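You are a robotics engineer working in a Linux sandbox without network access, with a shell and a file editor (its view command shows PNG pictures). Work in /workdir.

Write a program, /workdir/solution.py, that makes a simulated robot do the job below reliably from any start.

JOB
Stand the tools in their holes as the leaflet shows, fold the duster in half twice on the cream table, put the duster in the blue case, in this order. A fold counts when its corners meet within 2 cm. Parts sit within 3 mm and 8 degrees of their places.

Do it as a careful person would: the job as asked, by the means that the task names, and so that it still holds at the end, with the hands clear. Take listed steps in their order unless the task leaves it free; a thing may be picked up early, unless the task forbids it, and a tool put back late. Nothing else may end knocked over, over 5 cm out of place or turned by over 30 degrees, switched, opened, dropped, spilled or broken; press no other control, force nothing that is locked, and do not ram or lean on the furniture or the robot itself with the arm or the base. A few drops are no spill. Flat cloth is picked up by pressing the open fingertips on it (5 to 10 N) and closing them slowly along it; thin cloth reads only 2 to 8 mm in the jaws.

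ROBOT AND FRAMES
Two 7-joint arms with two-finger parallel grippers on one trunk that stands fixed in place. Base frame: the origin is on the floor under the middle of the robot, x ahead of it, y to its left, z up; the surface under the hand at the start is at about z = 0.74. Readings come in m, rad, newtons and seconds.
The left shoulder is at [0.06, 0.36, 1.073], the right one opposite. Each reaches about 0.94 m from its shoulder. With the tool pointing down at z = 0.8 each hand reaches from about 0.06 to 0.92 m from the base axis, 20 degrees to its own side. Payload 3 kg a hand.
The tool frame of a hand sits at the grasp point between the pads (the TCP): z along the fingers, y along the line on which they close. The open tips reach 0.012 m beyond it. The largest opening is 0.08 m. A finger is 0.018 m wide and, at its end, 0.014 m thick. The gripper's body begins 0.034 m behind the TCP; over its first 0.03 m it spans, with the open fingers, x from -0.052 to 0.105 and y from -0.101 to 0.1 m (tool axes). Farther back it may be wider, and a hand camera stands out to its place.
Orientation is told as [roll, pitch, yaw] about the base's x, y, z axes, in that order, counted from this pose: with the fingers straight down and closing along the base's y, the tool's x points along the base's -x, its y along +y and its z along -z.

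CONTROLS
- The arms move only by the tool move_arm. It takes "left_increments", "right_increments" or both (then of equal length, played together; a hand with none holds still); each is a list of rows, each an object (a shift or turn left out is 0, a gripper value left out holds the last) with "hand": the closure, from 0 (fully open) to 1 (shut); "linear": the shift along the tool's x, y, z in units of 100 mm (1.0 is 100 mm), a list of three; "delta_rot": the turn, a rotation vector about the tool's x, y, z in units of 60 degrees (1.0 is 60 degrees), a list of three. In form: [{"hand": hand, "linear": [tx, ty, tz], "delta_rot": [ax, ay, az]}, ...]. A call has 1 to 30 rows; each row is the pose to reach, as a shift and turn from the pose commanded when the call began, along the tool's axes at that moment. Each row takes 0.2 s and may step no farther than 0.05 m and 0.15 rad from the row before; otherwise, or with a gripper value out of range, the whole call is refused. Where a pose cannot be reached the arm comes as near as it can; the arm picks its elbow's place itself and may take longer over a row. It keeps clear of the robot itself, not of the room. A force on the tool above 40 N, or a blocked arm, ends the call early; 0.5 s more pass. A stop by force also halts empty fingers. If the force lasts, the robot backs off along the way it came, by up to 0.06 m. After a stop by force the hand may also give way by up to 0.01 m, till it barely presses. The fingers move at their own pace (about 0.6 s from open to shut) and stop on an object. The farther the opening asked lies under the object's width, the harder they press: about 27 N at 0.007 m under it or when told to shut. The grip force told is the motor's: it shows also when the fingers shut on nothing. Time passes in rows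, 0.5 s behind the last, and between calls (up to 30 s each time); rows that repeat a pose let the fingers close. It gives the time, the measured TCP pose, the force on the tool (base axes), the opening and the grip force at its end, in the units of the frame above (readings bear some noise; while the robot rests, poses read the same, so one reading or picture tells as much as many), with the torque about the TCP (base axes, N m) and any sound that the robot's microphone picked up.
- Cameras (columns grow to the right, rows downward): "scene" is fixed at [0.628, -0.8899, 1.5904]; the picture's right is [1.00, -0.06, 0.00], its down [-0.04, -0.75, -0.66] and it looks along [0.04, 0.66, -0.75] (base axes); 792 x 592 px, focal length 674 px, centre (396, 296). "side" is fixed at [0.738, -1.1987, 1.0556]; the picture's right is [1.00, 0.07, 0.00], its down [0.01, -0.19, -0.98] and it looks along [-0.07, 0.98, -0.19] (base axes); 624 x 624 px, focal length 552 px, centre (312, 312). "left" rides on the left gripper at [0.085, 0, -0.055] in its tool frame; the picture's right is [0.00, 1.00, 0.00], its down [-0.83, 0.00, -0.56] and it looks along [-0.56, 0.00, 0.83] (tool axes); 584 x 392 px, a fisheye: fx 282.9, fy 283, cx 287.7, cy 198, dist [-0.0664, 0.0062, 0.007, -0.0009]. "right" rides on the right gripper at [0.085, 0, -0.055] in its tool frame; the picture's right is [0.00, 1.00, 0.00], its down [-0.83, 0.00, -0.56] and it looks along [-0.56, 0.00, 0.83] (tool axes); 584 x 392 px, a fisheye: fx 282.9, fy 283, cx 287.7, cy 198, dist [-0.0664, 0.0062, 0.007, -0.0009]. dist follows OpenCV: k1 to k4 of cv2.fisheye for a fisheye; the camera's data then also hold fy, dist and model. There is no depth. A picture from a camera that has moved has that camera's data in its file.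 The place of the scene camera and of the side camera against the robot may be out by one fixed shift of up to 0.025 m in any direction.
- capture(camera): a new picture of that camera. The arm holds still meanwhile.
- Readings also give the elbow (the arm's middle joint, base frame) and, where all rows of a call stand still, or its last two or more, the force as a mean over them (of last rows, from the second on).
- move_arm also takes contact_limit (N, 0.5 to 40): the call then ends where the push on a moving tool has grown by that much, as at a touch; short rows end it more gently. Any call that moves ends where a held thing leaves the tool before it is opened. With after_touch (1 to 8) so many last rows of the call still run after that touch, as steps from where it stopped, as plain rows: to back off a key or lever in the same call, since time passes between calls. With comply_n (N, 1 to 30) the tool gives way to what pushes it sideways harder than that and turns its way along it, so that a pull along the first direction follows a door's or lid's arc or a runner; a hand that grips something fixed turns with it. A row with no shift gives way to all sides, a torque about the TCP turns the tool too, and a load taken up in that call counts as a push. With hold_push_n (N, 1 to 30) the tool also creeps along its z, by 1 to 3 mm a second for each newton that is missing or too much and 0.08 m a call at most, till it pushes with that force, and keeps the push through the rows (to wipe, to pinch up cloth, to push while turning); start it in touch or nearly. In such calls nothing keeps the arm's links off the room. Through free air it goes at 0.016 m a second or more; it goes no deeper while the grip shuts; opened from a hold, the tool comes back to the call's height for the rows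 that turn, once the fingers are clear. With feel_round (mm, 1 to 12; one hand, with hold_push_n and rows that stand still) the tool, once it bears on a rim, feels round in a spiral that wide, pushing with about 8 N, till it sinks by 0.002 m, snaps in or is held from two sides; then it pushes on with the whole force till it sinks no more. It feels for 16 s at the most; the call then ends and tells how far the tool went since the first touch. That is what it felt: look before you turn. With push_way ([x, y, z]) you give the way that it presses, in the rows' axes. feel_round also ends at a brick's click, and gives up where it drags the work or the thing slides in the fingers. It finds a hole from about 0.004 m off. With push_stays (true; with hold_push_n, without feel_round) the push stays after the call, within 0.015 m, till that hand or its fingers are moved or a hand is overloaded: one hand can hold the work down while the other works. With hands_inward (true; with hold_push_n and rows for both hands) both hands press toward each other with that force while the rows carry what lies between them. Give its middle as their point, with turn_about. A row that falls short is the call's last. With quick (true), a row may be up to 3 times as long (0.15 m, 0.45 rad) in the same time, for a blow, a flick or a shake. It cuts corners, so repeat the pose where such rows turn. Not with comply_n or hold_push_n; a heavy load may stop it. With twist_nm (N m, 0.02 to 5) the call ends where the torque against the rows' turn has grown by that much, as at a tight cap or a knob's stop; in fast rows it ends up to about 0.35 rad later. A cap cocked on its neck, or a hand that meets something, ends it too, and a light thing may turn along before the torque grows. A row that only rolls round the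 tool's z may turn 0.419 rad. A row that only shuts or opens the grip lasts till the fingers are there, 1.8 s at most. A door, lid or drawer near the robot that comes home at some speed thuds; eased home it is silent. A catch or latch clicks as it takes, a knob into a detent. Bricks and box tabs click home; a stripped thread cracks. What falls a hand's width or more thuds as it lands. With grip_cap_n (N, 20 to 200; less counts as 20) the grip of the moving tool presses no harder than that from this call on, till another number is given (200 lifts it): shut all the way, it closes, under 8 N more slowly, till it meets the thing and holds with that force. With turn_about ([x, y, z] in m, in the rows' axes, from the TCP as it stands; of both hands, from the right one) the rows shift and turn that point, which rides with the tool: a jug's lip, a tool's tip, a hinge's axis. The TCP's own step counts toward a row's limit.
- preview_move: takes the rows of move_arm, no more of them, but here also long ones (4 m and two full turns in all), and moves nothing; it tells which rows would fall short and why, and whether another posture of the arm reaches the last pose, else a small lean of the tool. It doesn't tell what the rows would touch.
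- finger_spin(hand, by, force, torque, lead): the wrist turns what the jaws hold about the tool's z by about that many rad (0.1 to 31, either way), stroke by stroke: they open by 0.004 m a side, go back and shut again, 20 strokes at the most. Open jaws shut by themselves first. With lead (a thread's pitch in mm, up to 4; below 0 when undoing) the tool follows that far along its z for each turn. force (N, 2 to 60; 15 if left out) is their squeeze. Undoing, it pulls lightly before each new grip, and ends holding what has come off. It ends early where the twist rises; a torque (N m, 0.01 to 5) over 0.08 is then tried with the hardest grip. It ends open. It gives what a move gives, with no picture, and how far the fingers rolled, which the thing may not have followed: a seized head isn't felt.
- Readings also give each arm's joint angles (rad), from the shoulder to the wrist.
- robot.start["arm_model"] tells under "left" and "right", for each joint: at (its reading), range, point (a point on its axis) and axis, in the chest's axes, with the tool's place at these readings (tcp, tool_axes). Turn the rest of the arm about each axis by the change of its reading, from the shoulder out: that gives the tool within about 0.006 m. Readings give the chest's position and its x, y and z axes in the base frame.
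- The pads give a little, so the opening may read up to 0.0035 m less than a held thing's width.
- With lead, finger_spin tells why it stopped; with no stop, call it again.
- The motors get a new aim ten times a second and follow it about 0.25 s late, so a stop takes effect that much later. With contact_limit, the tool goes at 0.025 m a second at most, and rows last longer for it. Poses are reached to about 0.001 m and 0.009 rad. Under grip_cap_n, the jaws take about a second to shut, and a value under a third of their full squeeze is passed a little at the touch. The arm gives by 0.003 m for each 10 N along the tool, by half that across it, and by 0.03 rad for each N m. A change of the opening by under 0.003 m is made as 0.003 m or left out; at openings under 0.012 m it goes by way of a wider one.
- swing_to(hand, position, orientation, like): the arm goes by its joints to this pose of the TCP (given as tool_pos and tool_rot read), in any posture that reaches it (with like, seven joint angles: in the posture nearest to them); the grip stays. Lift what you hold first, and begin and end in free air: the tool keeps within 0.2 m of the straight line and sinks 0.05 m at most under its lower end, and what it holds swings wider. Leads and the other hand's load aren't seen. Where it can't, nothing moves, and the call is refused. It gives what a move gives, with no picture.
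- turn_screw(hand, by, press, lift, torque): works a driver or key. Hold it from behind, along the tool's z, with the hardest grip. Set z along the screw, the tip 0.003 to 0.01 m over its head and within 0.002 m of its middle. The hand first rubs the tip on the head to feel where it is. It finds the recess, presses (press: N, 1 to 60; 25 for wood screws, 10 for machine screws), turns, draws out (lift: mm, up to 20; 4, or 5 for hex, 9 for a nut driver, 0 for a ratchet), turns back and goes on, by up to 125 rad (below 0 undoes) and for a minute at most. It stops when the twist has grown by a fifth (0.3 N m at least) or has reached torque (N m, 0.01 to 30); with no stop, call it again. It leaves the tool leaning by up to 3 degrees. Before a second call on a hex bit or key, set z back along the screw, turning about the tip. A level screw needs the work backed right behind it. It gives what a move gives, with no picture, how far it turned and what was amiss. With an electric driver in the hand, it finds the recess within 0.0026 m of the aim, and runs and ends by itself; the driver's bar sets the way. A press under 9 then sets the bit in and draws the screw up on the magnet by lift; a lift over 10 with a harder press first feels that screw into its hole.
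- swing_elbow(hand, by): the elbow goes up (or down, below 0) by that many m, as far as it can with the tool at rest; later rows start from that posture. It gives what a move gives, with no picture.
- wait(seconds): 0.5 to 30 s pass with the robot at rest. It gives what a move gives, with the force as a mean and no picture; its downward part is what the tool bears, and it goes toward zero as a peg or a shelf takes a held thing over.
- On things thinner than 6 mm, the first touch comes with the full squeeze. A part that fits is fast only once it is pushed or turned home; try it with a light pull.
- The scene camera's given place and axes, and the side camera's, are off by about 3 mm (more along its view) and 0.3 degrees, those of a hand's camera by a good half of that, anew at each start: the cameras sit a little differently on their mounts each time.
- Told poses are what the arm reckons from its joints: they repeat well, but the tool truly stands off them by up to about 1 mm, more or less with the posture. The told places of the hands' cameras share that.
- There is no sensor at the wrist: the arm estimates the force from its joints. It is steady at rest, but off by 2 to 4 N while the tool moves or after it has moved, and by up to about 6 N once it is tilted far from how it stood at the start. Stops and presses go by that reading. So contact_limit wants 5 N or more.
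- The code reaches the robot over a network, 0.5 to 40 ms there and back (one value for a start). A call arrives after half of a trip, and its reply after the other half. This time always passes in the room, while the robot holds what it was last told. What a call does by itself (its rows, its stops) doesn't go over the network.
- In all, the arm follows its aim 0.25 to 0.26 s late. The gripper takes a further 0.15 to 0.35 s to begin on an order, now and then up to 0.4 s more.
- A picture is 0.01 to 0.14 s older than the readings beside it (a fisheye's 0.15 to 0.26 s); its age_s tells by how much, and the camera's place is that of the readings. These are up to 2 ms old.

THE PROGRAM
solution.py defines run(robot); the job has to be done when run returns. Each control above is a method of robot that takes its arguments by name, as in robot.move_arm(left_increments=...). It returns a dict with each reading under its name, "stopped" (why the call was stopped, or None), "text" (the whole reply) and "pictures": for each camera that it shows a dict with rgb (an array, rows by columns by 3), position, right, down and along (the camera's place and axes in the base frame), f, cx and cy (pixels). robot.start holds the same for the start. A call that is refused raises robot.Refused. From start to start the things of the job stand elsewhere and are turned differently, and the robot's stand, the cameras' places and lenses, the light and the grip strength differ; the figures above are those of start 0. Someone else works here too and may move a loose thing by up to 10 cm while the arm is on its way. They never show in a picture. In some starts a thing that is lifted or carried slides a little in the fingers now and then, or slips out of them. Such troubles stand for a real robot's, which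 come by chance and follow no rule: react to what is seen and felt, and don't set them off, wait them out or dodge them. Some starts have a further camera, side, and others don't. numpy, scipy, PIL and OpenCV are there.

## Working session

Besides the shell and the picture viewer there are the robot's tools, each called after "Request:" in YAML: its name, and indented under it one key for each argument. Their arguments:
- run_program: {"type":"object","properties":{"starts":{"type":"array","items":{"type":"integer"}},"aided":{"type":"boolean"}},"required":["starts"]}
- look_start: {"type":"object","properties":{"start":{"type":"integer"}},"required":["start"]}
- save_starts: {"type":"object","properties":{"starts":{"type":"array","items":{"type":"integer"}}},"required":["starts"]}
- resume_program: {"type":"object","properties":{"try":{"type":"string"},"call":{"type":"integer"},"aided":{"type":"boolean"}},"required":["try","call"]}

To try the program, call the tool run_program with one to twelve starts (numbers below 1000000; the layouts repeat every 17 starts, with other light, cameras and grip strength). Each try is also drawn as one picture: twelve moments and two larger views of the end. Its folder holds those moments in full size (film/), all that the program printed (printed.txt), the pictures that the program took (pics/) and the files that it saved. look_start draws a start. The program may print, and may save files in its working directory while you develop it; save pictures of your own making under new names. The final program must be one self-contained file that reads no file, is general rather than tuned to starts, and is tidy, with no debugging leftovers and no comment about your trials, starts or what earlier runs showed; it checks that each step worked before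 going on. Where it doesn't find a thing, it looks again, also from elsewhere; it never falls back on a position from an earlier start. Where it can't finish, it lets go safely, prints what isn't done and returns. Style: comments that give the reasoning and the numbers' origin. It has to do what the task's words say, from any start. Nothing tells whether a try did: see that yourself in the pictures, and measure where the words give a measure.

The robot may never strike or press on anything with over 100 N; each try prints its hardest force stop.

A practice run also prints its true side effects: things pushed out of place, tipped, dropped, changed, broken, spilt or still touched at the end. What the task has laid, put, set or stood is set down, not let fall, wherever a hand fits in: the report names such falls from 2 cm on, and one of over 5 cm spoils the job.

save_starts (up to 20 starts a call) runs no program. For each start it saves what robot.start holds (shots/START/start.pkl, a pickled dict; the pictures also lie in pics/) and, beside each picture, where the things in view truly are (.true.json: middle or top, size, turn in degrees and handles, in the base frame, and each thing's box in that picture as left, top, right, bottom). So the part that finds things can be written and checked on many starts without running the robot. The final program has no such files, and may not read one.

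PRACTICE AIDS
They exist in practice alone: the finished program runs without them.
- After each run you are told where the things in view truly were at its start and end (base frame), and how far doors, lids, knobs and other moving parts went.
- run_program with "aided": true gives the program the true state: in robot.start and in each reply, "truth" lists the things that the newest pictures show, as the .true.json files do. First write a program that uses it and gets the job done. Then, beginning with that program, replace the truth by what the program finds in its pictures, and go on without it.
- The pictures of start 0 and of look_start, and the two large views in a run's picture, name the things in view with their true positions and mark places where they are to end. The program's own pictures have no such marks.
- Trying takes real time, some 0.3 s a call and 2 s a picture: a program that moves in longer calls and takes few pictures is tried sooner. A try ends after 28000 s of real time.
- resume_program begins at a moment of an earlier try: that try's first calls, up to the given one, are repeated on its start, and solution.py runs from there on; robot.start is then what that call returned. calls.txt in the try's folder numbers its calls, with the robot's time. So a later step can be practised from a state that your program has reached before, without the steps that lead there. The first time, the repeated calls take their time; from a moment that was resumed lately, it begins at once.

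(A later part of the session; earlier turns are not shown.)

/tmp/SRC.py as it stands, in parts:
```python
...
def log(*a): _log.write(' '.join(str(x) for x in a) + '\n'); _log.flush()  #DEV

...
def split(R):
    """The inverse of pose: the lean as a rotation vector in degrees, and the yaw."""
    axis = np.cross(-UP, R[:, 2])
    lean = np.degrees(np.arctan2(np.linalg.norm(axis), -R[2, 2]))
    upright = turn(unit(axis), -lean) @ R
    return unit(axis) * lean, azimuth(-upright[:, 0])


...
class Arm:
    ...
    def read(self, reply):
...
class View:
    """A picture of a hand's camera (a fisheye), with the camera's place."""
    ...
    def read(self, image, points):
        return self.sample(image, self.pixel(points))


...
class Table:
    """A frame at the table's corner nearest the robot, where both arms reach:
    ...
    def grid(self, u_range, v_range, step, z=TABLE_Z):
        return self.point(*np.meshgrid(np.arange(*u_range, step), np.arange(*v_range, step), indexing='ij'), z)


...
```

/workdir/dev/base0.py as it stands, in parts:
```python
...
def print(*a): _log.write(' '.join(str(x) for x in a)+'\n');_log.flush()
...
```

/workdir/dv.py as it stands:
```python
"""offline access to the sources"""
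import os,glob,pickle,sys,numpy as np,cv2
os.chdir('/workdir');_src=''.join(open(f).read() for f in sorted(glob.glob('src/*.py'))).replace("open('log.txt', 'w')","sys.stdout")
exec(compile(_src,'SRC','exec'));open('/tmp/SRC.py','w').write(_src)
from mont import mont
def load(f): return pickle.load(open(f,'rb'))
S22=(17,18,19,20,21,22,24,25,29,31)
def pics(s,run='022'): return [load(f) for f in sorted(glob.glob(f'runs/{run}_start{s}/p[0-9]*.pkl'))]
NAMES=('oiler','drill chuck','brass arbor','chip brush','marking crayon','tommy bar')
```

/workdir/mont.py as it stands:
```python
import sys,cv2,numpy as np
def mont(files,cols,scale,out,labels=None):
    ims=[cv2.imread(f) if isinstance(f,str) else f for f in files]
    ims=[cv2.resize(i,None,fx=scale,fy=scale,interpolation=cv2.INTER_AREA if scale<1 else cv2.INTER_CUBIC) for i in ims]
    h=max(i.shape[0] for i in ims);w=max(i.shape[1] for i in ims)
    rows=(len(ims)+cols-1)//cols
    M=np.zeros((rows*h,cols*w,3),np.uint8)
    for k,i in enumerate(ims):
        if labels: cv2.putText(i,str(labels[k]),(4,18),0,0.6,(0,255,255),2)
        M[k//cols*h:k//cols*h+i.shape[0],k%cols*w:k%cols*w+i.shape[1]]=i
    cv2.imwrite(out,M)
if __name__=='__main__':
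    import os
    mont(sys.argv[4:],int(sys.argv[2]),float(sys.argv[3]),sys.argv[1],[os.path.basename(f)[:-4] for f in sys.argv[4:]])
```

```bash
cd /workdir; for f in runs/0{26,28,36,37,44,55,68,69,72}*/log.txt; do if grep -q '^grip' $f; then n=$(grep -c -E 'SETBACK [0-9]+' $f); echo -n "${f:5:12}:$n "; fi; done; echo; for f in $(grep -l -E 'SETBACK [0-9]+' runs/0{26,28,36,37,44,55,68,69,72}*/log.txt); do echo == $f; grep -B4 -m2 -E 'SETBACK [0-9]+' $f | grep -v coarse | cut -c1-200; done
```

```text
026_start40/:0 026_start41/:0 026_start42/:0 026_start43/:0 026_start45/:0 026_start47/:0 026_start48/:4 026_start51/:0 026_start52/:1 026_start55/:0 028_start40/:4 028_start42/:0 028_start43/:0 028_start45/:1 028_start48/:0 028_start51/:1 036_start57/:0 036_start59/:1 036_start60/:0 036_start65/:0 036_start68/:0 036_start71/:0 037_start85/:0 037_start86/:0 037_start88/:0 037_start90/:0 037_start91/:0 037_start92/:0 037_start93/:0 037_start98/:0 044_start85/:0 044_start86/:0 044_start88/:0 044_start89/:0 044_start90/:0 044_start92/:0 044_start93/:0 044_start99/:0 055_start85/:0 055_start86/:0 055_start87/:0 055_start88/:4 055_start89/:0 055_start90/:0 055_start92/:0 055_start93/:0 055_start94/:0 055_start95/:4 068_start102:0 068_start103:0 068_start104:0 068_start105:0 068_start107:0 068_start108:0 068_start110:0 068_start111:0 068_start115:0 068_start118:0 069_start106:0 069_start109:4 069_start111:0 069_start112:0 069_start113:0 069_start114:0 069_start116:1 069_start117:0 069_start119:0 069_start120:0 069_start121:0 069_start122:0 072_start123:0 072_start124:0 072_start125:0 072_start126:0 072_start127:0 072_start128:0 072_start129:0 072_start130:0 072_start131:0 072_start132:0 072_start133:4 072_start134:0 
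== runs/026_start48/log.txt
pin drill chuck [0.6952 0.0721 0.74  ] [0.93 0.6 ] [0.695, 0.072, 0.766]
grip drill chuck 0.031 0 220 room 0.0038 0.0039
grasp 0.0195 [-0.0004  0.     -0.0004] [ 0.3 -0.5 -0.6]
[86] ! right p [0.695  0.071  0.8752] off [ 0.0002 -0.0011 -0.0054] ang 0.2 q [ 0.227  1.038  0.618  1.117 -0.574  1.148 -3.007] F [ 0.6 -0.6 -0.5] stopped in row 7 (right hand): the held thing left t
SETBACK 86 the drill chuck has slipped out
--
grip drill chuck 0.035 10 90 room 0.0001 0.0049
pin drill chuck [ 0.634  -0.0314  0.746 ] [0.37 0.73] [0.715, 0.06, 0.75]
SETBACK 119 the drill chuck is not where it seemed to be
== runs/026_start52/log.txt
pin drill chuck [ 0.7222 -0.0172  0.74  ] [0.94 0.61] [0.724, -0.018, 0.766]
grip drill chuck 0.027 10 210 room 0.0045 0.0050
grasp 0.0196 [-0.0005  0.0001  0.0002] [-0.9  0.8 -0.3]
[86] ! right p [ 0.7216 -0.0166  0.8418] off [-0.0001  0.0005 -0.0354] ang 0.4 q [ 0.152  1.145  0.628  0.97  -0.579  1.356 -2.969] F [-0.6  0.9 -0.5] stopped in row 6 (right hand): the held thing lef
SETBACK 86 the drill chuck has slipped out
== runs/028_start40/log.txt
pin tommy bar [ 0.5235 -0.0458  0.746 ] [0.94 0.94] [0.525, -0.046, 0.778]
grip tommy bar 0.035 20 60 room 0.0050 0.0044
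grasp 0.0063 [0.0004 0.0001 0.0003] [-0.7  0.9  0.7]
[218] ! right p [ 0.5242 -0.0454  0.867 ] off [ 0.0003  0.0003 -0.0183] ang 0.3 q [ 0.447  0.314  0.182  2.361  0.518  0.18  -0.937] F [-0.3  0.7 -1. ] stopped in row 7 (right hand): the held thing le
SETBACK 218 the tommy bar has slipped out
leaflet 0.9112769849598408 (array([0.252, 0.446]), np.float64(-46.71673445197356))
grip tommy bar 0.058 -20 60 room 0.0042 0.0036
pin tommy bar [ 0.3136 -0.2774  0.74  ] [0.01 0.03] [0.518, -0.078, 0.76]
SETBACK 244 the tommy bar is not where it seemed to be
== runs/028_start45/log.txt
pin brass arbor [0.6871 0.0845 0.74  ] [0.88 0.96] [0.686, 0.084, 0.767]
grip brass arbor 0.035 0 0 room 0.0041 0.0048
grasp 0.0154 [-0.0002 -0.     -0.0004] [-0.2  1.7  1.2]
[136] ! right p [0.6873 0.0842 0.8849] off [ 0.0004 -0.0003  0.0003] ang 0.2 q [ 0.572  0.927  0.07   1.127 -0.061  1.089  0.644] F [ 0.8  3.9 -0.3] stopped in row 7 (right hand): the held thing left 
SETBACK 136 the brass arbor has slipped out
== runs/028_start51/log.txt
pin brass arbor [ 0.765  -0.1052  0.74  ] [0.99 0.97] [0.765, -0.104, 0.767]
grip brass arbor 0.027 0 50 room 0.0050 0.0048
grasp 0.0152 [-0.0004  0.0003 -0.001 ] [ 0.1 -0.5 -0.1]
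[128] ! right p [ 0.7644 -0.1049  0.877 ] off [-0.0002  0.      0.001 ] ang 0.3 q [ 0.127  0.881  0.318  1.272 -0.291  1.031 -0.386] F [ 0.  -0.4 -0.3] stopped in row 7 (right hand): the held thing le
SETBACK 128 the brass arbor has slipped out
== runs/036_start59/log.txt
inhand brush [ 3.3 -0.6 25.1] 14 0.0135
CASE LOST
case [ 0.4475 -0.2322  0.    ] 144 0.8390951156616211
case fit [ 0.4419 -0.2328  0.    ] 142.4 0.91 [0.44, -0.232, 0.753] 142.0
SETBACK 202 the hole for the chip brush does not show
== runs/055_start88/log.txt
pin brass arbor [0.5877 0.1364 0.74  ] [1.   0.85] [0.588, 0.136, 0.767]
grip brass arbor 0.027 0 70 room 0.0050 0.0046
grasp 0.0157 [0.0001 0.0006 0.0002] [ 1.9 -0.3 -0.2]
[124] ! right p [0.5879 0.1372 0.8768] off [ 0.0001  0.0002 -0.0004] ang 0.4 q [ 1.119  0.836 -0.485  1.417  0.422  0.997 -0.677] F [ 0.9 -0.7 -0.3] stopped in row 7 (right hand): the held thing left 
SETBACK 124 the brass arbor has slipped out
--
grip brass arbor 0.027 0 30 room 0.0050 0.0046
pin brass arbor [ 0.575  -0.3966  0.74  ] [0.23 0.59] [0.618, 0.151, 0.748]
SETBACK 150 the brass arbor is not where it seemed to be
== runs/055_start95/log.txt
pin drill chuck [ 0.6968 -0.062   0.74  ] [0.95 0.93] [0.697, -0.062, 0.766]
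grip drill chuck 0.031 0 330 room 0.0043 0.0038
grasp 0.0198 [0.0004 0.0002 0.0006] [2.4 1.  0.5]
[94] ! right p [ 0.6972 -0.0623  0.8811] off [ 0.     -0.0005 -0.0005] ang 0.4 q [ 0.361  0.691  0.091  1.557 -0.066  0.899  0.998] F [ 1.2 -0.1  1.3] stopped in row 7 (right hand): the held thing lef
SETBACK 94 the drill chuck has slipped out
--
grip drill chuck 0.027 10 50 room 0.0050 0.0048
pin drill chuck [ 0.6213 -0.1507  0.74  ] [0.23 0.16] [0.709, -0.027, 0.75]
SETBACK 117 the drill chuck is not where it seemed to be
== runs/069_start109/log.txt
pin drill chuck [0.5665 0.0837 0.74  ] [0.95 0.56] [0.565, 0.083, 0.766]
grip drill chuck 0.027 10 70 room 0.0050 0.0050
grasp 0.0192 [-0.0002  0.0002 -0.0006] [0.3 1.7 3.2]
[86] ! right p [0.5669 0.0837 0.8772] off [ 0.0006 -0.0002  0.0008] ang 0.2 q [ 0.312  0.604  0.422  1.848 -0.248  0.595 -0.377] F [-0.4  1.3 -0.6] stopped in row 7 (right hand): the held thing left t
SETBACK 86 the drill chuck has slipped out
--
grip drill chuck 0.040 10 30 room 0.0015 0.0050
pin drill chuck [ 0.6088 -0.1501  0.74  ] [0.7  0.76] [0.554, 0.05, 0.75]
grip drill chuck 0.040 10 70 room 0.0009 0.0050
grasp 0.0 [ 0.0001 -0.0003  0.0003] [ 0.5 -0.5  4. ]
SETBACK 120 the drill chuck is not between the pads
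== runs/069_start116/log.txt
pin drill chuck [0.695  0.0729 0.74  ] [0.92 0.77] [0.695, 0.072, 0.766]
grip drill chuck 0.031 0 220 room 0.0038 0.0039
grasp 0.0198 [ 0.0007 -0.0001 -0.0001] [0.7 0.4 0.4]
[86] ! right p [0.6955 0.0722 0.8532] off [-0.0002 -0.0006 -0.0277] ang 0.3 q [ 0.229  1.082  0.625  1.101 -0.613  1.133 -2.991] F [ 1.3  2.8 -1.1] stopped in row 7 (right hand): the held thing left t
SETBACK 86 the drill chuck has slipped out
== runs/072_start133/log.txt
[102] ! right p [ 0.6396 -0.0513  0.7955] off [-0.001  -0.0028 -0.0001] ang 0.9 q [ 0.202  0.745  0.307  1.77  -0.342  0.67  -1.052] F [-0.2  0.2  0.9] stopped in row 10 (right hand): it sank and bear
feel foot 0.7644 [-0.2  0.2  0.9] 0.0186 [-0.0009 -0.003 ] stopped in row 10 (right hand): it sank and bears again, or is held from two sides; the commanded pose is now the measured one
case fit [ 0.5929 -0.1385  0.    ] 310.4 0.98 [0.593, -0.14, 0.753] -50.0
seated ['1.00', '0.19', '0.00', '0.00', '0.00', '0.14']
SETBACK 112 the drill chuck did not go into its hole
--
grip drill chuck 0.035 10 90 room 0.0003 0.0049
pin drill chuck [ 0.6298 -0.0337  0.746 ] [0.42 0.6 ] [0.64, -0.051, 0.772]
SETBACK 139 the drill chuck is not where it seemed to be
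```

```bash
cd /workdir; grep -v -E 'coarse|^STATE' runs/072_start133/log.txt | sed -n '1,60p' | cut -c1-220; echo; grep -h inhand runs/0{55,68,69,72}*/log.txt | awk '{gsub(/[\[\]]/," "); if ($5>4||$5<-4||$6>2||$3>2||$3<-2||$4>2||$4<-2) print}'; grep -h '^feel' runs/0{36,37,44,55,68,69,72}*/log.txt | cut -c1-150
```

```text
case [ 0.5871 -0.1432  0.    ] 312 0.8962852954864502
case fit [ 0.5922 -0.1393  0.    ] 310.1 0.99 [0.594, -0.139, 0.753] -50.0
mount [ 0.4  2.3 -1.1] [-0.03  0.03  0.03] rms 0.21 [5, 6, 6]
leaflet 0.9345554394531064 (array([0.292, 0.398]), np.float64(-42.79293543503274))
grip oiler 0.045 0 80 room 0.0050 0.0050
pin oiler [0.6627 0.1247 0.74  ] [0.98 0.95] [0.663, 0.123, 0.778]
grip oiler 0.045 0 80 room 0.0050 0.0050
grasp 0.0223 [-0.0004  0.0001 -0.0005] [-0.1  0.6  1.2]
holes {0: array([ 0.3, -0.3]), 1: array([ 0.5, -0.2]), 2: array([ 0.4, -0.2]), 3: array([ 0.4, -0.2]), 4: array([ 0.5, -0.3]), 5: array([ 0.5, -0.6])}
inhand oiler [0.3 0.8 0. ] 1 0.0223
down foot 0.7467 [-0.2  1.4  2.2] 0.0223 [-0.     -0.0005]
grip drill chuck 0.031 0 220 room 0.0045 0.0039
pin drill chuck [0.6939 0.0739 0.74  ] [0.92 0.49] [0.695, 0.072, 0.766]
grip drill chuck 0.031 0 220 room 0.0038 0.0039
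grasp 0.0195 [-0.0006  0.0003  0.0001] [0.9 0.9 1.8]
holes {1: array([0. , 0.2]), 2: array([0. , 0.4]), 3: array([0.1, 0.5]), 4: array([0.1, 0.3]), 5: array([0.1, 0.1])}
inhand chuck [ 0.5  0.4 18.8] 1 0.0186
down foot 0.7645 [1.2 0.7 2.7] 0.0186 [ 0.0001 -0.0002]
[102] ! right p [ 0.6396 -0.0513  0.7955] off [-0.001  -0.0028 -0.0001] ang 0.9 q [ 0.202  0.745  0.307  1.77  -0.342  0.67  -1.052] F [-0.2  0.2  0.9] stopped in row 10 (right hand): it sank and bears again, or is held 
feel foot 0.7644 [-0.2  0.2  0.9] 0.0186 [-0.0009 -0.003 ] stopped in row 10 (right hand): it sank and bears again, or is held from two sides; the commanded pose is now the measured one
case fit [ 0.5929 -0.1385  0.    ] 310.4 0.98 [0.593, -0.14, 0.753] -50.0
seated ['1.00', '0.19', '0.00', '0.00', '0.00', '0.14']
SETBACK 112 the drill chuck did not go into its hole
leaflet 0.9370209407061338 (array([0.292, 0.394]), np.float64(-42.84635396916617))
grip drill chuck 0.035 10 90 room 0.0003 0.0049
pin drill chuck [ 0.6298 -0.0337  0.746 ] [0.42 0.6 ] [0.64, -0.051, 0.772]
SETBACK 139 the drill chuck is not where it seemed to be
leaflet 0.9790442623198032 (array([0.292, 0.394]), np.float64(-42.78611451419113))
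grip drill chuck 0.045 0 130 room 0.0048 0.0049
pin drill chuck [ 0.6832 -0.0421  0.746 ] [0.02 0.81] [0.64, -0.051, 0.772]
SETBACK 166 the drill chuck is not where it seemed to be
leaflet 0.9666833914379822 (array([0.288, 0.394]), np.float64(-42.853211382153745))
grip drill chuck 0.045 0 350 room 0.0000 0.0049
pin drill chuck [ 0.6364 -0.0126  0.746 ] [0.44 0.66] [0.64, -0.051, 0.772]
SETBACK 195 the drill chuck is not where it seemed to be
leaflet 0.959707108893781 (array([0.288, 0.394]), np.float64(-42.82981139053193))
grip brass arbor 0.027 0 70 room 0.0050 0.0050
pin brass arbor [ 0.4939 -0.0471  0.74  ] [1.   0.87] [0.494, -0.049, 0.767]
grip brass arbor 0.027 0 70 room 0.0050 0.0050
grasp 0.0151 [-0.0002 -0.      0.0008] [1.4 0.2 2.9]
holes {2: array([-0.2, -1. ]), 3: array([-0.3, -0.8]), 4: array([-0.3, -0.9]), 5: array([-0.2, -1. ])}
inhand arbor [ 0.   0.2 14.6] 1 0.0147
down foot 0.7608 [2.  1.7 2.1] 0.0147 [ 0.0007 -0.0006]
[246] ! right p [ 0.6616 -0.0765  0.7883] off [ 0.0009 -0.0008 -0.0003] ang 1.3 q [ 0.199  0.78   0.265  1.709 -0.283  0.705 -0.628] F [-0.6  0.4  1.5] stopped in row 10 (right hand): it sank and bears again, or is held 
feel foot 0.7605 [-0.6  0.4  1.5] 0.0147 [ 0.0016 -0.0014] stopped in row 10 (right hand): it sank and bears again, or is held from two sides; the commanded pose is now the measured one
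case fit [ 0.5921 -0.1391  0.    ] 310.5 0.97 [0.592, -0.14, 0.753] -50.0
seated ['1.00', '0.25', '0.72', '0.00', '0.00', '0.15']
grip chip brush 0.051 0 70 room 0.0050 0.0049
pin chip brush [0.6176 0.0751 0.746 ] [0.51 0.97] [0.618, 0.073, 0.787]
grip chip brush 0.051 0 70 room 0.0050 0.0049
grasp 0.0122 [ 0.0001 -0.0009  0.0004] [0.6 1.1 1.9]
holes {3: array([ 0.5, -0.7]), 4: array([ 0.6, -0.9]), 5: array([ 0.4, -0.9])}
inhand brush [ 0.4  0.8 17. ] 0 0.0123
down foot 0.7626 [ 0.1 -0.5  2. ] 0.0123 [-0.0002 -0.0003]
[289] ! right p [ 0.678  -0.1001  0.8134] off [-0.0013 -0.0015 -0.0006] ang 1.1 q [ 0.108  0.742  0.321  1.723 -0.346  0.716 -1.131] F [2.4 0.2 1.2] stopped in row 10 (right hand): it sank and bears again, or is held fro
feel foot 0.7620 [2.4 0.2 1.2] 0.0123 [-0.0015 -0.0018] stopped in row 10 (right hand): it sank and bears again, or is held from two sides; the commanded pose is now the measured one
case fit [ 0.5915 -0.1395  0.    ] 310.3 0.97 [0.592, -0.14, 0.753] -50.0
seated ['1.00', '0.23', '0.73', '1.00', '0.00', '0.15']
grip marking crayon 0.040 10 40 room 0.0049 0.0038
pin marking crayon [ 0.7117 -0.0193  0.746 ] [1. 1.] [0.712, -0.021, 0.781]

inhand oiler   0.2 -0.8  0.   3 0.0232
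inhand bar  3.8 1.6 4.4  20 0.0065
inhand oiler  -1.6 -1.3 -0.8  3 0.0228
inhand crayon  -2.   2.1 -0.2  0 0.009
inhand oiler   0.4  1.4 10.   1 0.0223
inhand crayon  -0.9 -0.1 13.   1 0.0094
inhand bar  -2.1  0.3  0.3  0 0.0065
inhand crayon   0.6 -0.1 15.4  1 0.009
inhand arbor  0.5 2.1 0.7  0 0.0155
inhand chuck  -0.3  3.2 -0.7  1 0.0195
inhand oiler  -0.2 -1.1  5.2  0 0.0221
inhand bar  2.  0.1 0.2  4 0.0062
inhand chuck   0.5  0.4 18.8  1 0.0186
inhand arbor   0.   0.2 14.6  1 0.0147
inhand brush   0.4  0.8 17.   0 0.0123
inhand crayon  0.5 1.4 9.2  1 0.009
feel foot 0.7458 [-0.2  1.   2.5] 0.0225 [-0.0008  0.0004] stopped in row 10 (right hand): it sank and bears again, or is held from two sides; the com
feel foot 0.7529 [3.4 2.2 2.3] 0.0196 [-0.0017 -0.0012] stopped in row 10 (right hand): it sank and bears again, or is held from two sides; the comman
feel foot 0.7527 [-3.2  5.4  2.2] 0.0151 [-0.0041 -0.0008] None
feel foot 0.7459 [1.8 3.  0.5] 0.0123 [-0.0005 -0.0003] stopped in row 10 (right hand): it sank and bears again, or is held from two sides; the comman
feel foot 0.7459 [2.7 0.9 0.9] 0.0092 [-0.0006  0.0004] stopped in row 10 (right hand): it sank and bears again, or is held from two sides; the comman
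feel foot 0.7459 [1.4 1.7 1.1] 0.0062 [-0.0009 -0.0002] stopped in row 10 (right hand): it sank and bears again, or is held from two sides; the comman
feel foot 0.7458 [ 0.3  0.6 -0.5] 0.0224 [-0.0026  0.0026] stopped in row 10 (right hand): it sank and bears again, or is held from two sides; the com
feel foot 0.7526 [-2.  -0.9 -0.8] 0.0154 [-0.0002 -0.0004] stopped in row 10 (right hand): the force on the tool passed its limit at 40 N (the reading
feel foot 0.7482 [-0.7  0.   3.3] 0.0127 [-0.0003  0.0004] stopped in row 10 (right hand): it sank and bears again, or is held from two sides; the com
feel foot 0.7425 [ 1.2 -3.1  5.8] 0.0139 [-0.0012  0.0016] None
feel foot 0.7454 [-0.5  2.1  6. ] 0.019 [-0.0035 -0.0009] None
feel foot 0.7462 [0.4 2.  1. ] 0.0092 [-0.0016 -0.002 ] stopped in row 10 (right hand): it sank and bears again, or is held from two sides; the comman
feel foot 0.7460 [-0.4  1.1  2.2] 0.0061 [-0.0007 -0.0014] stopped in row 10 (right hand): it sank and bears again, or is held from two sides; the com
feel foot 0.7461 [-0.2  0.7  0.9] 0.0122 [-0.0008 -0.0019] stopped in row 10 (right hand): it sank and bears again, or is held from two sides; the com
feel foot 0.7480 [2.6 1.  1.3] 0.0192 [ 0.0021 -0.0008] stopped in row 10 (right hand): it sank and bears again, or is held from two sides; the comman
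feel foot 0.7496 [-0.6  0.  -0.2] 0.0153 [-0.0016  0.0001] stopped in row 10 (right hand): it sank and bears again, or is held from two sides; the com
feel foot 0.7536 [ 1.1 -0.2  1.9] 0.0196 [-0.001   0.0013] stopped in row 10 (right hand): it sank and bears again, or is held from two sides; the com
feel foot 0.7513 [-2.3 -0.8  2.7] 0.0155 [0.0018 0.001 ] stopped in row 10 (right hand): it sank and bears again, or is held from two sides; the comma
feel foot 0.7458 [-0.3  0.6  3.3] 0.0063 [0.0021 0.0008] stopped in row 10 (right hand): it sank and bears again, or is held from two sides; the comma
feel foot 0.7461 [ 1.1  1.2 -0.2] 0.0092 [ 0.0021 -0.0006] stopped in row 10 (right hand): it sank and bears again, or is held from two sides; the com
feel foot 0.7456 [-2.   1.5  0.9] 0.0063 [ 0.0017 -0.0003] stopped in row 10 (right hand): it sank and bears again, or is held from two sides; the com
feel foot 0.7511 [ 1.4 -1.2  1.4] 0.0152 [0.001  0.0011] stopped in row 10 (right hand): it sank and bears again, or is held from two sides; the comma
feel foot 0.7461 [ 3.3  1.1 -0.2] 0.0121 [-0.0016 -0.    ] stopped in row 10 (right hand): it sank and bears again, or is held from two sides; the com
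feel foot 0.7460 [ 2.1 -0.4  0.2] 0.0062 [-0.0017 -0.0006] stopped in row 10 (right hand): it sank and bears again, or is held from two sides; the com
feel foot 0.7459 [0.7 0.  0.4] 0.023 [-0.0025 -0.0006] stopped in row 10 (right hand): it sank and bears again, or is held from two sides; the command
feel foot 0.7451 [0.4 1.8 0.9] 0.0124 [ 0.0021 -0.0018] stopped in row 10 (right hand): it sank and bears again, or is held from two sides; the comman
feel foot 0.7458 [ 0.  -0.7  1. ] 0.0094 [ 0.0016 -0.0011] stopped in row 10 (right hand): it sank and bears again, or is held from two sides; the com
feel foot 0.7458 [2.1 0.8 0. ] 0.0191 [-0.0005  0.0012] stopped in row 10 (right hand): it sank and bears again, or is held from two sides; the comman
feel foot 0.7459 [2.1 0.6 0.7] 0.0061 [-0.      0.0013] stopped in row 10 (right hand): it sank and bears again, or is held from two sides; the comman
feel foot 0.7464 [ 1.3  1.6 -0.9] 0.0223 [-0.0071 -0.0056] None
feel foot 0.7524 [-0.1  1.3 -0.7] 0.0197 [-0.0003 -0.0006] stopped in row 10 (right hand): it sank and bears again, or is held from two sides; the com
feel foot 0.7522 [-1.1  1.2 -1.7] 0.0151 [-0.002  -0.0008] stopped in row 10 (right hand): it sank and bears again, or is held from two sides; the com
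feel foot 0.7457 [-0.2  1.3  1.2] 0.0122 [-0.0013  0.0002] stopped in row 10 (right hand): it sank and bears again, or is held from two sides; the com
feel foot 0.7457 [-1.7  1.2  1.5] 0.0091 [-0.001  -0.0018] stopped in row 10 (right hand): it sank and bears again, or is held from two sides; the com
feel foot 0.7455 [-0.6  1.8  1. ] 0.0062 [-0.0011 -0.0015] stopped in row 10 (right hand): it sank and bears again, or is held from two sides; the com
feel foot 0.7513 [-0.5  1.3  0.5] 0.0224 [-0.0004 -0.0001] stopped in row 10 (right hand): it sank and bears again, or is held from two sides; the com
feel foot 0.7487 [-1.1 -0.5 -1.2] 0.0154 [-0.0011 -0.0004] stopped in row 10 (right hand): the force on the tool passed its limit at 40 N (the reading
feel foot 0.7464 [ 1.3  0.7 -2.6] 0.0124 [-0.0012  0.0007] stopped in row 10 (right hand): it sank and bears again, or is held from two sides; the com
feel foot 0.7466 [-1.1  0.4 -0.6] 0.0092 [0.0045 0.0004] stopped in row 10 (right hand): it sank and bears again, or is held from two sides; the comma
feel foot 0.7533 [-0.2 -0.8  2.4] 0.0198 [0.0012 0.0008] stopped in row 10 (right hand): it sank and bears again, or is held from two sides; the comma
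feel foot 0.7457 [ 0.6 -1.7  1.5] 0.0093 [0.0009 0.0006] stopped in row 10 (right hand): it sank and bears again, or is held from two sides; the comma
feel foot 0.7479 [-0.4  0.9  1.7] 0.0191 [-0.0002 -0.0004] stopped in row 10 (right hand): it sank and bears again, or is held from two sides; the com
feel foot 0.7465 [0.3 3.3 2. ] 0.0092 [ 0.0018 -0.0001] stopped in row 10 (right hand): it sank and bears again, or is held from two sides; the comman
feel foot 0.7459 [ 1.5 -0.8 -1.7] 0.0226 [-0.0012 -0.0008] stopped in row 10 (right hand): it sank and bears again, or is held from two sides; the com
feel foot 0.7512 [ 6.4 -6.2  3.6] 0.0152 [-0.0066 -0.0037] None
feel foot 0.7461 [-0.1 -2.   1.1] 0.0121 [-0.0017 -0.0009] stopped in row 10 (right hand): it sank and bears again, or is held from two sides; the com
feel foot 0.7461 [ 0.2 -1.4 -1.1] 0.0062 [0.0007 0.0019] stopped in row 10 (right hand): it sank and bears again, or is held from two sides; the comma
feel foot 0.7472 [ 0.1 -0.4  0. ] 0.0227 [-0.0019  0.0014] None
feel foot 0.7452 [ 2.6 -2.4 -0.5] 0.0124 [-0.0013  0.0006] stopped in row 10 (right hand): it sank and bears again, or is held from two sides; the com
feel foot 0.7459 [ 3.2 -0.2  0.8] 0.0094 [-0.0001 -0.0027] stopped in row 10 (right hand): it sank and bears again, or is held from two sides; the com
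feel foot 0.7534 [-0.2  0.2  1.7] 0.0198 [ 0.0001 -0.0005] stopped in row 10 (right hand): it sank and bears again, or is held from two sides; the com
feel foot 0.7460 [-0.4  2.4  0.3] 0.0092 [ 0.0009 -0.0019] stopped in row 10 (right hand): it sank and bears again, or is held from two sides; the com
feel foot 0.7459 [-0.8 -1.   3.5] 0.0064 [0.0009 0.0011] stopped in row 10 (right hand): it sank and bears again, or is held from two sides; the comma
feel foot 0.7464 [2.3 1.1 1. ] 0.0191 [-0.0023  0.0025] stopped in row 10 (right hand): it sank and bears again, or is held from two sides; the comman
feel foot 0.7461 [ 3.  -0.3 -0.1] 0.0094 [-0.0008  0.0003] stopped in row 10 (right hand): it sank and bears again, or is held from two sides; the com
feel foot 0.7535 [-3.5 -1.6  0.8] 0.0192 [-0.0002 -0.0023] stopped in row 10 (right hand): it sank and bears again, or is held from two sides; the com
feel foot 0.7509 [-0.8 -0.2 -0.7] 0.0151 [0.0003 0.0012] stopped in row 10 (right hand): it sank and bears again, or is held from two sides; the comma
feel foot 0.7610 [-1.7  1.5 -0.4] 0.0089 [-0.0011 -0.0048] stopped in row 10 (right hand): it sank and bears again, or is held from two sides; the com
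feel foot 0.7529 [ 0.  -0.3 -0.6] 0.0192 [-0.0003  0.0003] stopped in row 10 (right hand): the force on the tool passed its limit at 40 N (the reading
feel foot 0.7490 [-0.7 -0.3  0.3] 0.0154 [ 0.0002 -0.0022] stopped in row 10 (right hand): it sank and bears again, or is held from two sides; the com
feel foot 0.7468 [-0.8 -0.1 -1. ] 0.0094 [ 0.0009 -0.0004] stopped in row 10 (right hand): it sank and bears again, or is held from two sides; the com
feel foot 0.7542 [ 2.4 -0.3 -1.7] 0.0152 [-0.0013 -0.0083] None
feel foot 0.7458 [1.1 2.5 1.2] 0.0125 [ 0.0005 -0.0024] stopped in row 10 (right hand): it sank and bears again, or is held from two sides; the comman
feel foot 0.7514 [-2.5  3.8  1.6] 0.0152 [-0.007  -0.0004] stopped in row 10 (right hand): it sank and bears again, or is held from two sides; the com
feel foot 0.7462 [ 0.8 -0.8  0.4] 0.0121 [-0.0024 -0.0009] stopped in row 10 (right hand): it sank and bears again, or is held from two sides; the com
feel foot 0.7459 [-0.4 -1.2  1.1] 0.0062 [0.0005 0.0012] stopped in row 10 (right hand): it sank and bears again, or is held from two sides; the comma
feel foot 0.7457 [-4.  -0.4  1.9] 0.0225 [ 0.0008 -0.0013] stopped in row 10 (right hand): it sank and bears again, or is held from two sides; the com
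feel foot 0.7461 [-1.7 -0.7  1.4] 0.0193 [-0.0036 -0.0008] stopped in row 10 (right hand): it sank and bears again, or is held from two sides; the com
feel foot 0.7457 [-1.3  0.   1.1] 0.0124 [0.0022 0.0014] stopped in row 10 (right hand): it sank and bears again, or is held from two sides; the comma
feel foot 0.7454 [ 0.2 -0.8  1.3] 0.0124 [0.0018 0.0014] stopped in row 10 (right hand): it sank and bears again, or is held from two sides; the comma
feel foot 0.7458 [ 1.  -0.2  0.4] 0.0094 [-0.0017 -0.0003] stopped in row 10 (right hand): it sank and bears again, or is held from two sides; the com
feel foot 0.7643 [2.4 1.  6.6] 0.0065 [0.0009 0.0013] None
feel foot 0.7455 [-0.5  3.2  1. ] 0.0225 [-0.0005 -0.    ] stopped in row 10 (right hand): it sank and bears again, or is held from two sides; the com
feel foot 0.7509 [-0.8  2.2  1.4] 0.0198 [-0.0006  0.0022] stopped in row 10 (right hand): it sank and bears again, or is held from two sides; the com
feel foot 0.7456 [-2.8  4.   2.3] 0.0092 [0.0002 0.0017] stopped in row 10 (right hand): it sank and bears again, or is held from two sides; the comma
feel foot 0.7459 [-3.2  1.1  2.1] 0.0064 [0.0007 0.0005] stopped in row 10 (right hand): it sank and bears again, or is held from two sides; the comma
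feel foot 0.7459 [2.6 0.1 1.1] 0.0094 [-0.001  -0.0005] stopped in row 10 (right hand): it sank and bears again, or is held from two sides; the comman
feel foot 0.7507 [-1.2  4.5 -1.9] 0.0151 [-0.0055 -0.0013] None
feel foot 0.7455 [-0.3  1.4  0.9] 0.0124 [-0.0021 -0.0001] stopped in row 10 (right hand): it sank and bears again, or is held from two sides; the com
feel foot 0.7460 [ 0.9 -1.6  0.2] 0.0092 [-0.0041  0.0005] stopped in row 10 (right hand): it sank and bears again, or is held from two sides; the com
feel foot 0.7489 [-0.4 -0.5 -2.5] 0.0154 [-0.0026  0.0018] stopped in row 10 (right hand): it sank and bears again, or is held from two sides; the com
feel foot 0.7465 [ 1.2  0.5 -0.5] 0.0124 [-0.0035 -0.0006] stopped in row 10 (right hand): it sank and bears again, or is held from two sides; the com
feel foot 0.7468 [-1.6 -1.3  0.3] 0.0094 [-0.0007 -0.0036] stopped in row 10 (right hand): it sank and bears again, or is held from two sides; the com
feel foot 0.7456 [-1.1 -0.7 -0.7] 0.0192 [-0.003  -0.0008] stopped in row 10 (right hand): it sank and bears again, or is held from two sides; the com
feel foot 0.7531 [-2.  -1.2  0.7] 0.015 [-0.0004 -0.0009] stopped in row 10 (right hand): it sank and bears again, or is held from two sides; the comm
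feel foot 0.7455 [ 3.1 -1.2  1. ] 0.0122 [-0.0023  0.0009] stopped in row 10 (right hand): it sank and bears again, or is held from two sides; the com
feel foot 0.7462 [-1.1  1.8 -1.4] 0.0226 [ 0.0007 -0.002 ] stopped in row 10 (right hand): it sank and bears again, or is held from two sides; the com
feel foot 0.7487 [-0.3  5.5 -2.8] 0.0192 [-0.0024 -0.0011] stopped in row 10 (right hand): it sank and bears again, or is held from two sides; the com
feel foot 0.7511 [-1.8  1.6 -1.1] 0.0153 [-0.0012  0.0023] stopped in row 10 (right hand): the force on the tool passed its limit at 40 N (the reading
feel foot 0.7460 [ 0.2  0.4 -0.9] 0.0125 [-0.0006  0.0007] stopped in row 10 (right hand): it sank and bears again, or is held from two sides; the com
feel foot 0.7463 [-1.7  2.  -0.9] 0.0091 [0.0019 0.0002] stopped in row 10 (right hand): it sank and bears again, or is held from two sides; the comma
feel foot 0.7455 [-0.4 -0.1  1.8] 0.0092 [0.0003 0.0005] stopped in row 10 (right hand): it sank and bears again, or is held from two sides; the comma
feel foot 0.7461 [-0.2  0.   1.9] 0.0064 [-0.001  -0.0004] stopped in row 10 (right hand): it sank and bears again, or is held from two sides; the com
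feel foot 0.7521 [0.1 0.2 1.2] 0.0153 [-0.0006 -0.0004] stopped in row 10 (right hand): it sank and bears again, or is held from two sides; the comman
feel foot 0.7463 [ 2.1 -0.1  0.2] 0.0126 [0.0012 0.0012] stopped in row 10 (right hand): it sank and bears again, or is held from two sides; the comma
feel foot 0.7469 [-0.2  0.6 -0.2] 0.0227 [-0.0074 -0.0053] None
feel foot 0.7524 [-0.8 -1.2  0.3] 0.0195 [-0.0016  0.0003] stopped in row 10 (right hand): the force on the tool passed its limit at 40 N (the reading
feel foot 0.7458 [-1.2 -0.1  1.7] 0.0091 [ 0.0008 -0.0014] stopped in row 10 (right hand): it sank and bears again, or is held from two sides; the com
feel foot 0.7487 [-0.7  0.5  0.8] 0.0224 [-0.001   0.0017] stopped in row 10 (right hand): it sank and bears again, or is held from two sides; the com
feel foot 0.7509 [0.8 0.7 1.6] 0.0154 [-0.0002  0.0007] stopped in row 10 (right hand): it sank and bears again, or is held from two sides; the comman
feel foot 0.7467 [-0.9 -0.4  0.6] 0.0092 [-0.0025  0.0012] None
feel foot 0.7453 [ 0.   1.9 -0.2] 0.0228 [-0.003  -0.0032] stopped in row 10 (right hand): it sank and bears again, or is held from two sides; the com
feel foot 0.7502 [-0.2  1.1 -0.2] 0.0151 [-0.0034 -0.0029] stopped in row 10 (right hand): it sank and bears again, or is held from two sides; the com
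feel foot 0.7452 [-4.3  0.   2.1] 0.0122 [0.0002 0.0015] None
feel foot 0.7463 [-2.3  2.5 -1.5] 0.0094 [-0.0025  0.0024] stopped in row 10 (right hand): it sank and bears again, or is held from two sides; the com
feel foot 0.7526 [-0.3 -0.7  1. ] 0.0195 [-0.0005 -0.0017] stopped in row 10 (right hand): it sank and bears again, or is held from two sides; the com
feel foot 0.7459 [ 3.7 -0.8  0.9] 0.0062 [-0.0025  0.0015] stopped in row 10 (right hand): it sank and bears again, or is held from two sides; the com
feel foot 0.7457 [-1.  -0.1  2.5] 0.0226 [-0.0003 -0.0001] stopped in row 10 (right hand): it sank and bears again, or is held from two sides; the com
feel foot 0.7538 [0.1 0.2 0.9] 0.0198 [-0.0007 -0.0019] stopped in row 10 (right hand): it sank and bears again, or is held from two sides; the comman
feel foot 0.7455 [1.4 0.3 1.7] 0.0123 [-0.0019 -0.0008] stopped in row 10 (right hand): it sank and bears again, or is held from two sides; the comman
feel foot 0.7462 [-0.8 -0.5  2.5] 0.0063 [-0.0005  0.0017] stopped in row 10 (right hand): it sank and bears again, or is held from two sides; the com
feel foot 0.7454 [-0.5  2.2 -1. ] 0.0192 [-0.0037  0.002 ] stopped in row 10 (right hand): it sank and bears again, or is held from two sides; the com
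feel foot 0.7462 [-1.5 -0.3  1.6] 0.0063 [0.0004 0.0011] stopped in row 10 (right hand): it sank and bears again, or is held from two sides; the comma
feel foot 0.7463 [ 0.1 -0.1  1.5] 0.0225 [-0.001  -0.0007] stopped in row 10 (right hand): it sank and bears again, or is held from two sides; the com
feel foot 0.7527 [-1.6 -0.8 -0.9] 0.0196 [-0.0014  0.0015] stopped in row 10 (right hand): it sank and bears again, or is held from two sides; the com
feel foot 0.7462 [-0.2 -0.3 -0.6] 0.0125 [0. 0.] stopped in row 10 (right hand): it sank and bears again, or is held from two sides; the commanded pos
feel foot 0.7457 [-1.2  0.2  0.1] 0.0092 [-0.0011 -0.0003] stopped in row 10 (right hand): it sank and bears again, or is held from two sides; the com
feel foot 0.7462 [1.7 0.2 0.1] 0.019 [-0.0014 -0.0073] stopped in row 10 (right hand): it sank and bears again, or is held from two sides; the command
feel foot 0.7460 [-1.9  1.1  0.5] 0.0154 [ 0.     -0.0003] stopped in row 10 (right hand): it sank and bears again, or is held from two sides; the com
feel foot 0.7460 [-0.5 -0.4  1.2] 0.009 [-0.0008 -0.001 ] stopped in row 10 (right hand): it sank and bears again, or is held from two sides; the comm
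feel foot 0.7520 [-0.2 -1.1  0.1] 0.0192 [-0.0006 -0.0013] stopped in row 10 (right hand): it sank and bears again, or is held from two sides; the com
feel foot 0.7593 [-0.5 -1.   1.4] 0.0094 [-0.0003 -0.001 ] stopped in row 10 (right hand): it sank and bears again, or is held from two sides; the com
feel foot 0.7460 [ 0.4 -1.7  1.4] 0.0065 [-0.0008 -0.0024] stopped in row 10 (right hand): it sank and bears again, or is held from two sides; the com
feel foot 0.7476 [1.  3.6 0.6] 0.0194 [-0.0009 -0.0002] stopped in row 10 (right hand): it sank and bears again, or is held from two sides; the comman
feel foot 0.7513 [ 1.1  0.6 -0.9] 0.0152 [-0.0005  0.0003] stopped in row 10 (right hand): it sank and bears again, or is held from two sides; the com
feel foot 0.7459 [2.5 0.8 0.6] 0.0122 [-0.0001 -0.0003] stopped in row 10 (right hand): it sank and bears again, or is held from two sides; the comman
feel foot 0.7459 [0.6 1.4 1.3] 0.0091 [-0. -0.] stopped in row 10 (right hand): it sank and bears again, or is held from two sides; the commanded pose
feel foot 0.7531 [ 0.  -2.4  1.2] 0.0191 [-0.0019 -0.0009] stopped in row 10 (right hand): it sank and bears again, or is held from two sides; the com
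feel foot 0.7531 [-1.2 -1.6 -0.3] 0.0151 [-0.0044  0.0002] stopped in row 10 (right hand): the force on the tool passed its limit at 40 N (the reading
feel foot 0.7458 [ 0.8 -1.3 -0.4] 0.0126 [ 0.001  -0.0003] stopped in row 10 (right hand): it sank and bears again, or is held from two sides; the com
feel foot 0.7456 [ 0.2 -1.8 -0.3] 0.0094 [ 0.0006 -0.0012] stopped in row 10 (right hand): it sank and bears again, or is held from two sides; the com
feel foot 0.7458 [ 1.1  0.  -1.4] 0.0065 [-0.0003 -0.0018] stopped in row 10 (right hand): it sank and bears again, or is held from two sides; the com
feel foot 0.7464 [-1.9  2.5  0.7] 0.0228 [ 0.0011 -0.0018] stopped in row 10 (right hand): it sank and bears again, or is held from two sides; the com
feel foot 0.7501 [-1.6  2.2  2.5] 0.0153 [ 0.0003 -0.0014] stopped in row 10 (right hand): it sank and bears again, or is held from two sides; the com
feel foot 0.7463 [0.6 1.6 0.2] 0.0125 [ 0.0018 -0.0023] stopped in row 10 (right hand): it sank and bears again, or is held from two sides; the comman
feel foot 0.7464 [-0.8 -1.5  1.8] 0.0091 [ 0.0003 -0.0014] stopped in row 10 (right hand): it sank and bears again, or is held from two sides; the com
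feel foot 0.7465 [-1.1  1.2  1.7] 0.0062 [-0.     -0.0014] stopped in row 10 (right hand): it sank and bears again, or is held from two sides; the com
feel foot 0.7526 [0.7 0.6 0.7] 0.0156 [-0.0028 -0.0013] stopped in row 10 (right hand): it sank and bears again, or is held from two sides; the comman
feel foot 0.7456 [-0.4  1.4  1. ] 0.0126 [-0.0018 -0.0013] stopped in row 10 (right hand): it sank and bears again, or is held from two sides; the com
feel foot 0.7485 [-0.2  1.3  1.2] 0.0093 [-0.0008 -0.0015] stopped in row 10 (right hand): it sank and bears again, or is held from two sides; the com
feel foot 0.7458 [ 0.4 -1.5  1.5] 0.0125 [-0.0008  0.0009] stopped in row 10 (right hand): it sank and bears again, or is held from two sides; the com
feel foot 0.7461 [ 0.3 -2.   2.3] 0.0224 [-0.0034  0.0022] stopped in row 10 (right hand): it sank and bears again, or is held from two sides; the com
feel foot 0.7457 [-0.7  0.   0.6] 0.0123 [0.     0.0013] stopped in row 10 (right hand): it sank and bears again, or is held from two sides; the comma
feel foot 0.7612 [-1.  -3.1  0.5] 0.009 [-0.0014 -0.0032] stopped in row 10 (right hand): it sank and bears again, or is held from two sides; the comm
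feel foot 0.7461 [ 0.1  0.3 -0.3] 0.0062 [-0.0005 -0.0001] stopped in row 10 (right hand): it sank and bears again, or is held from two sides; the com
feel foot 0.7513 [0.1 0.8 0.5] 0.0155 [ 0.0001 -0.0011] stopped in row 10 (right hand): it sank and bears again, or is held from two sides; the comman
feel foot 0.7462 [ 0.9 -0.9  0.7] 0.0092 [-0.002  -0.0021] stopped in row 10 (right hand): it sank and bears again, or is held from two sides; the com
feel foot 0.7464 [-0.5  0.8 -0.1] 0.0063 [ 0.0006 -0.0007] stopped in row 10 (right hand): it sank and bears again, or is held from two sides; the com
feel foot 0.7454 [-8.3  8.4  7.9] 0.0228 [-0.0012 -0.0024] None
feel foot 0.7529 [-0.2 -0.1 -0.4] 0.0198 [-0.0011 -0.0005] stopped in row 10 (right hand): the force on the tool passed its limit at 40 N (the reading
feel foot 0.7524 [-2.4  0.9 -1.2] 0.0154 [-0.0002 -0.0001] stopped in row 10 (right hand): the force on the tool passed its limit at 40 N (the reading
feel foot 0.7447 [-2.1  2.2 -0.2] 0.0124 [ 0.0023 -0.0013] stopped in row 10 (right hand): it sank and bears again, or is held from two sides; the com
feel foot 0.7461 [-1.1 -1.3  0.9] 0.0094 [-0.0011 -0.0003] stopped in row 10 (right hand): it sank and bears again, or is held from two sides; the com
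feel foot 0.7461 [-2.3 -0.2  0.8] 0.0064 [-0.0009 -0.0008] stopped in row 10 (right hand): it sank and bears again, or is held from two sides; the com
feel foot 0.7498 [-0.1  1.6  0.1] 0.0093 [0.0017 0.0002] stopped in row 10 (right hand): it sank and bears again, or is held from two sides; the comma
feel foot 0.7459 [-0.2 -2.3  2.9] 0.0094 [0.0003 0.0003] stopped in row 10 (right hand): it sank and bears again, or is held from two sides; the comma
feel foot 0.7539 [ 1.1 -0.6 -0.2] 0.0195 [-0.0006  0.0009] stopped in row 10 (right hand): it sank and bears again, or is held from two sides; the com
feel foot 0.7448 [ 1.7 -1.1  0.5] 0.0093 [ 0.0006 -0.0005] stopped in row 10 (right hand): it sank and bears again, or is held from two sides; the com
feel foot 0.7458 [ 0.7  1.6 -0.5] 0.0062 [ 0.0016 -0.0013] stopped in row 10 (right hand): it sank and bears again, or is held from two sides; the com
feel foot 0.7461 [ 0.4 -1.4  0.2] 0.0063 [0.0005 0.0017] stopped in row 10 (right hand): it sank and bears again, or is held from two sides; the comma
feel foot 0.7524 [0.  0.9 2.1] 0.0193 [-0.0026  0.0004] stopped in row 10 (right hand): it sank and bears again, or is held from two sides; the comman
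feel foot 0.7514 [-1.7  0.4  2.2] 0.0157 [0.0004 0.0009] stopped in row 10 (right hand): it sank and bears again, or is held from two sides; the comma
feel foot 0.7457 [-0.1  0.9  2.2] 0.0064 [0.0011 0.0012] stopped in row 10 (right hand): it sank and bears again, or is held from two sides; the comma
feel foot 0.7539 [-1.   0.7 -0.7] 0.0199 [0.001 0.   ] stopped in row 10 (right hand): it sank and bears again, or is held from two sides; the command
feel foot 0.7454 [-1.1  0.7 -0.3] 0.0062 [ 0.0007 -0.0017] stopped in row 10 (right hand): it sank and bears again, or is held from two sides; the com
feel foot 0.7644 [-0.2  0.2  0.9] 0.0186 [-0.0009 -0.003 ] stopped in row 10 (right hand): it sank and bears again, or is held from two sides; the com
feel foot 0.7605 [-0.6  0.4  1.5] 0.0147 [ 0.0016 -0.0014] stopped in row 10 (right hand): it sank and bears again, or is held from two sides; the com
feel foot 0.7620 [2.4 0.2 1.2] 0.0123 [-0.0015 -0.0018] stopped in row 10 (right hand): it sank and bears again, or is held from two sides; the comman
feel foot 0.7457 [ 0.1 -0.7  2.4] 0.0224 [-0.001  -0.0024] stopped in row 10 (right hand): it sank and bears again, or is held from two sides; the com
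feel foot 0.7462 [ 0.8 -0.2 -0.2] 0.0064 [ 0.0009 -0.001 ] stopped in row 10 (right hand): it sank and bears again, or is held from two sides; the com
```

```bash
cd /workdir
cat > /tmp/a.py <<'E'
from dv import *
ims=[];lab=[]
for s in range(123,135):
    f=f'runs/072_start{s}/log.txt'
    S=[eval(l.split(' ',2)[2]) for l in open(f) if l.startswith('STATE ')]
    tb=Table(S[0]['table'][:2],S[0]['table'][2])
    pic,T,p,R=load(f[:-7]+'p007.pkl');v=View(pic,0.08)
    if s==123: print({k:{a:b for a,b in t.items() if a in('centre','size','yaw','tilt')} for k,t in T.items() if 'block' in k or 'chuck' in k}, list(T), list(T['drill chuck']))
    im=v.read(v.rgb,tb.grid((-0.05,0.6),(-0.03,0.64),0.0016))[...,::-1].transpose(1,0,2)[::-1]
    ims.append(np.ascontiguousarray(np.clip(im*1.2,0,255).astype(np.uint8)));lab.append(str(s))
mont(ims,4,1,'v/a.png',lab)
E
python - < /tmp/a.py
```

```text
{'drill chuck': {'centre': [0.635, -0.088, 0.766], 'size': [0.019, 0.019, 0.052], 'yaw': 68.0, 'tilt': 0}, 'tool block': {'centre': [0.558, -0.082, 0.749], 'size': [0.192, 0.048, 0.018], 'yaw': -44.0, 'tilt': 0}} ['blue case', 'oiler', 'drill chuck', 'brass arbor', 'chip brush', 'marking crayon', 'tommy bar', 'duster', 'cream table', 'blue case inside', 'tool block', 'leaflet'] ['name', 'centre', 'size', 'yaw', 'tilt', 'foot_top_z']
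```

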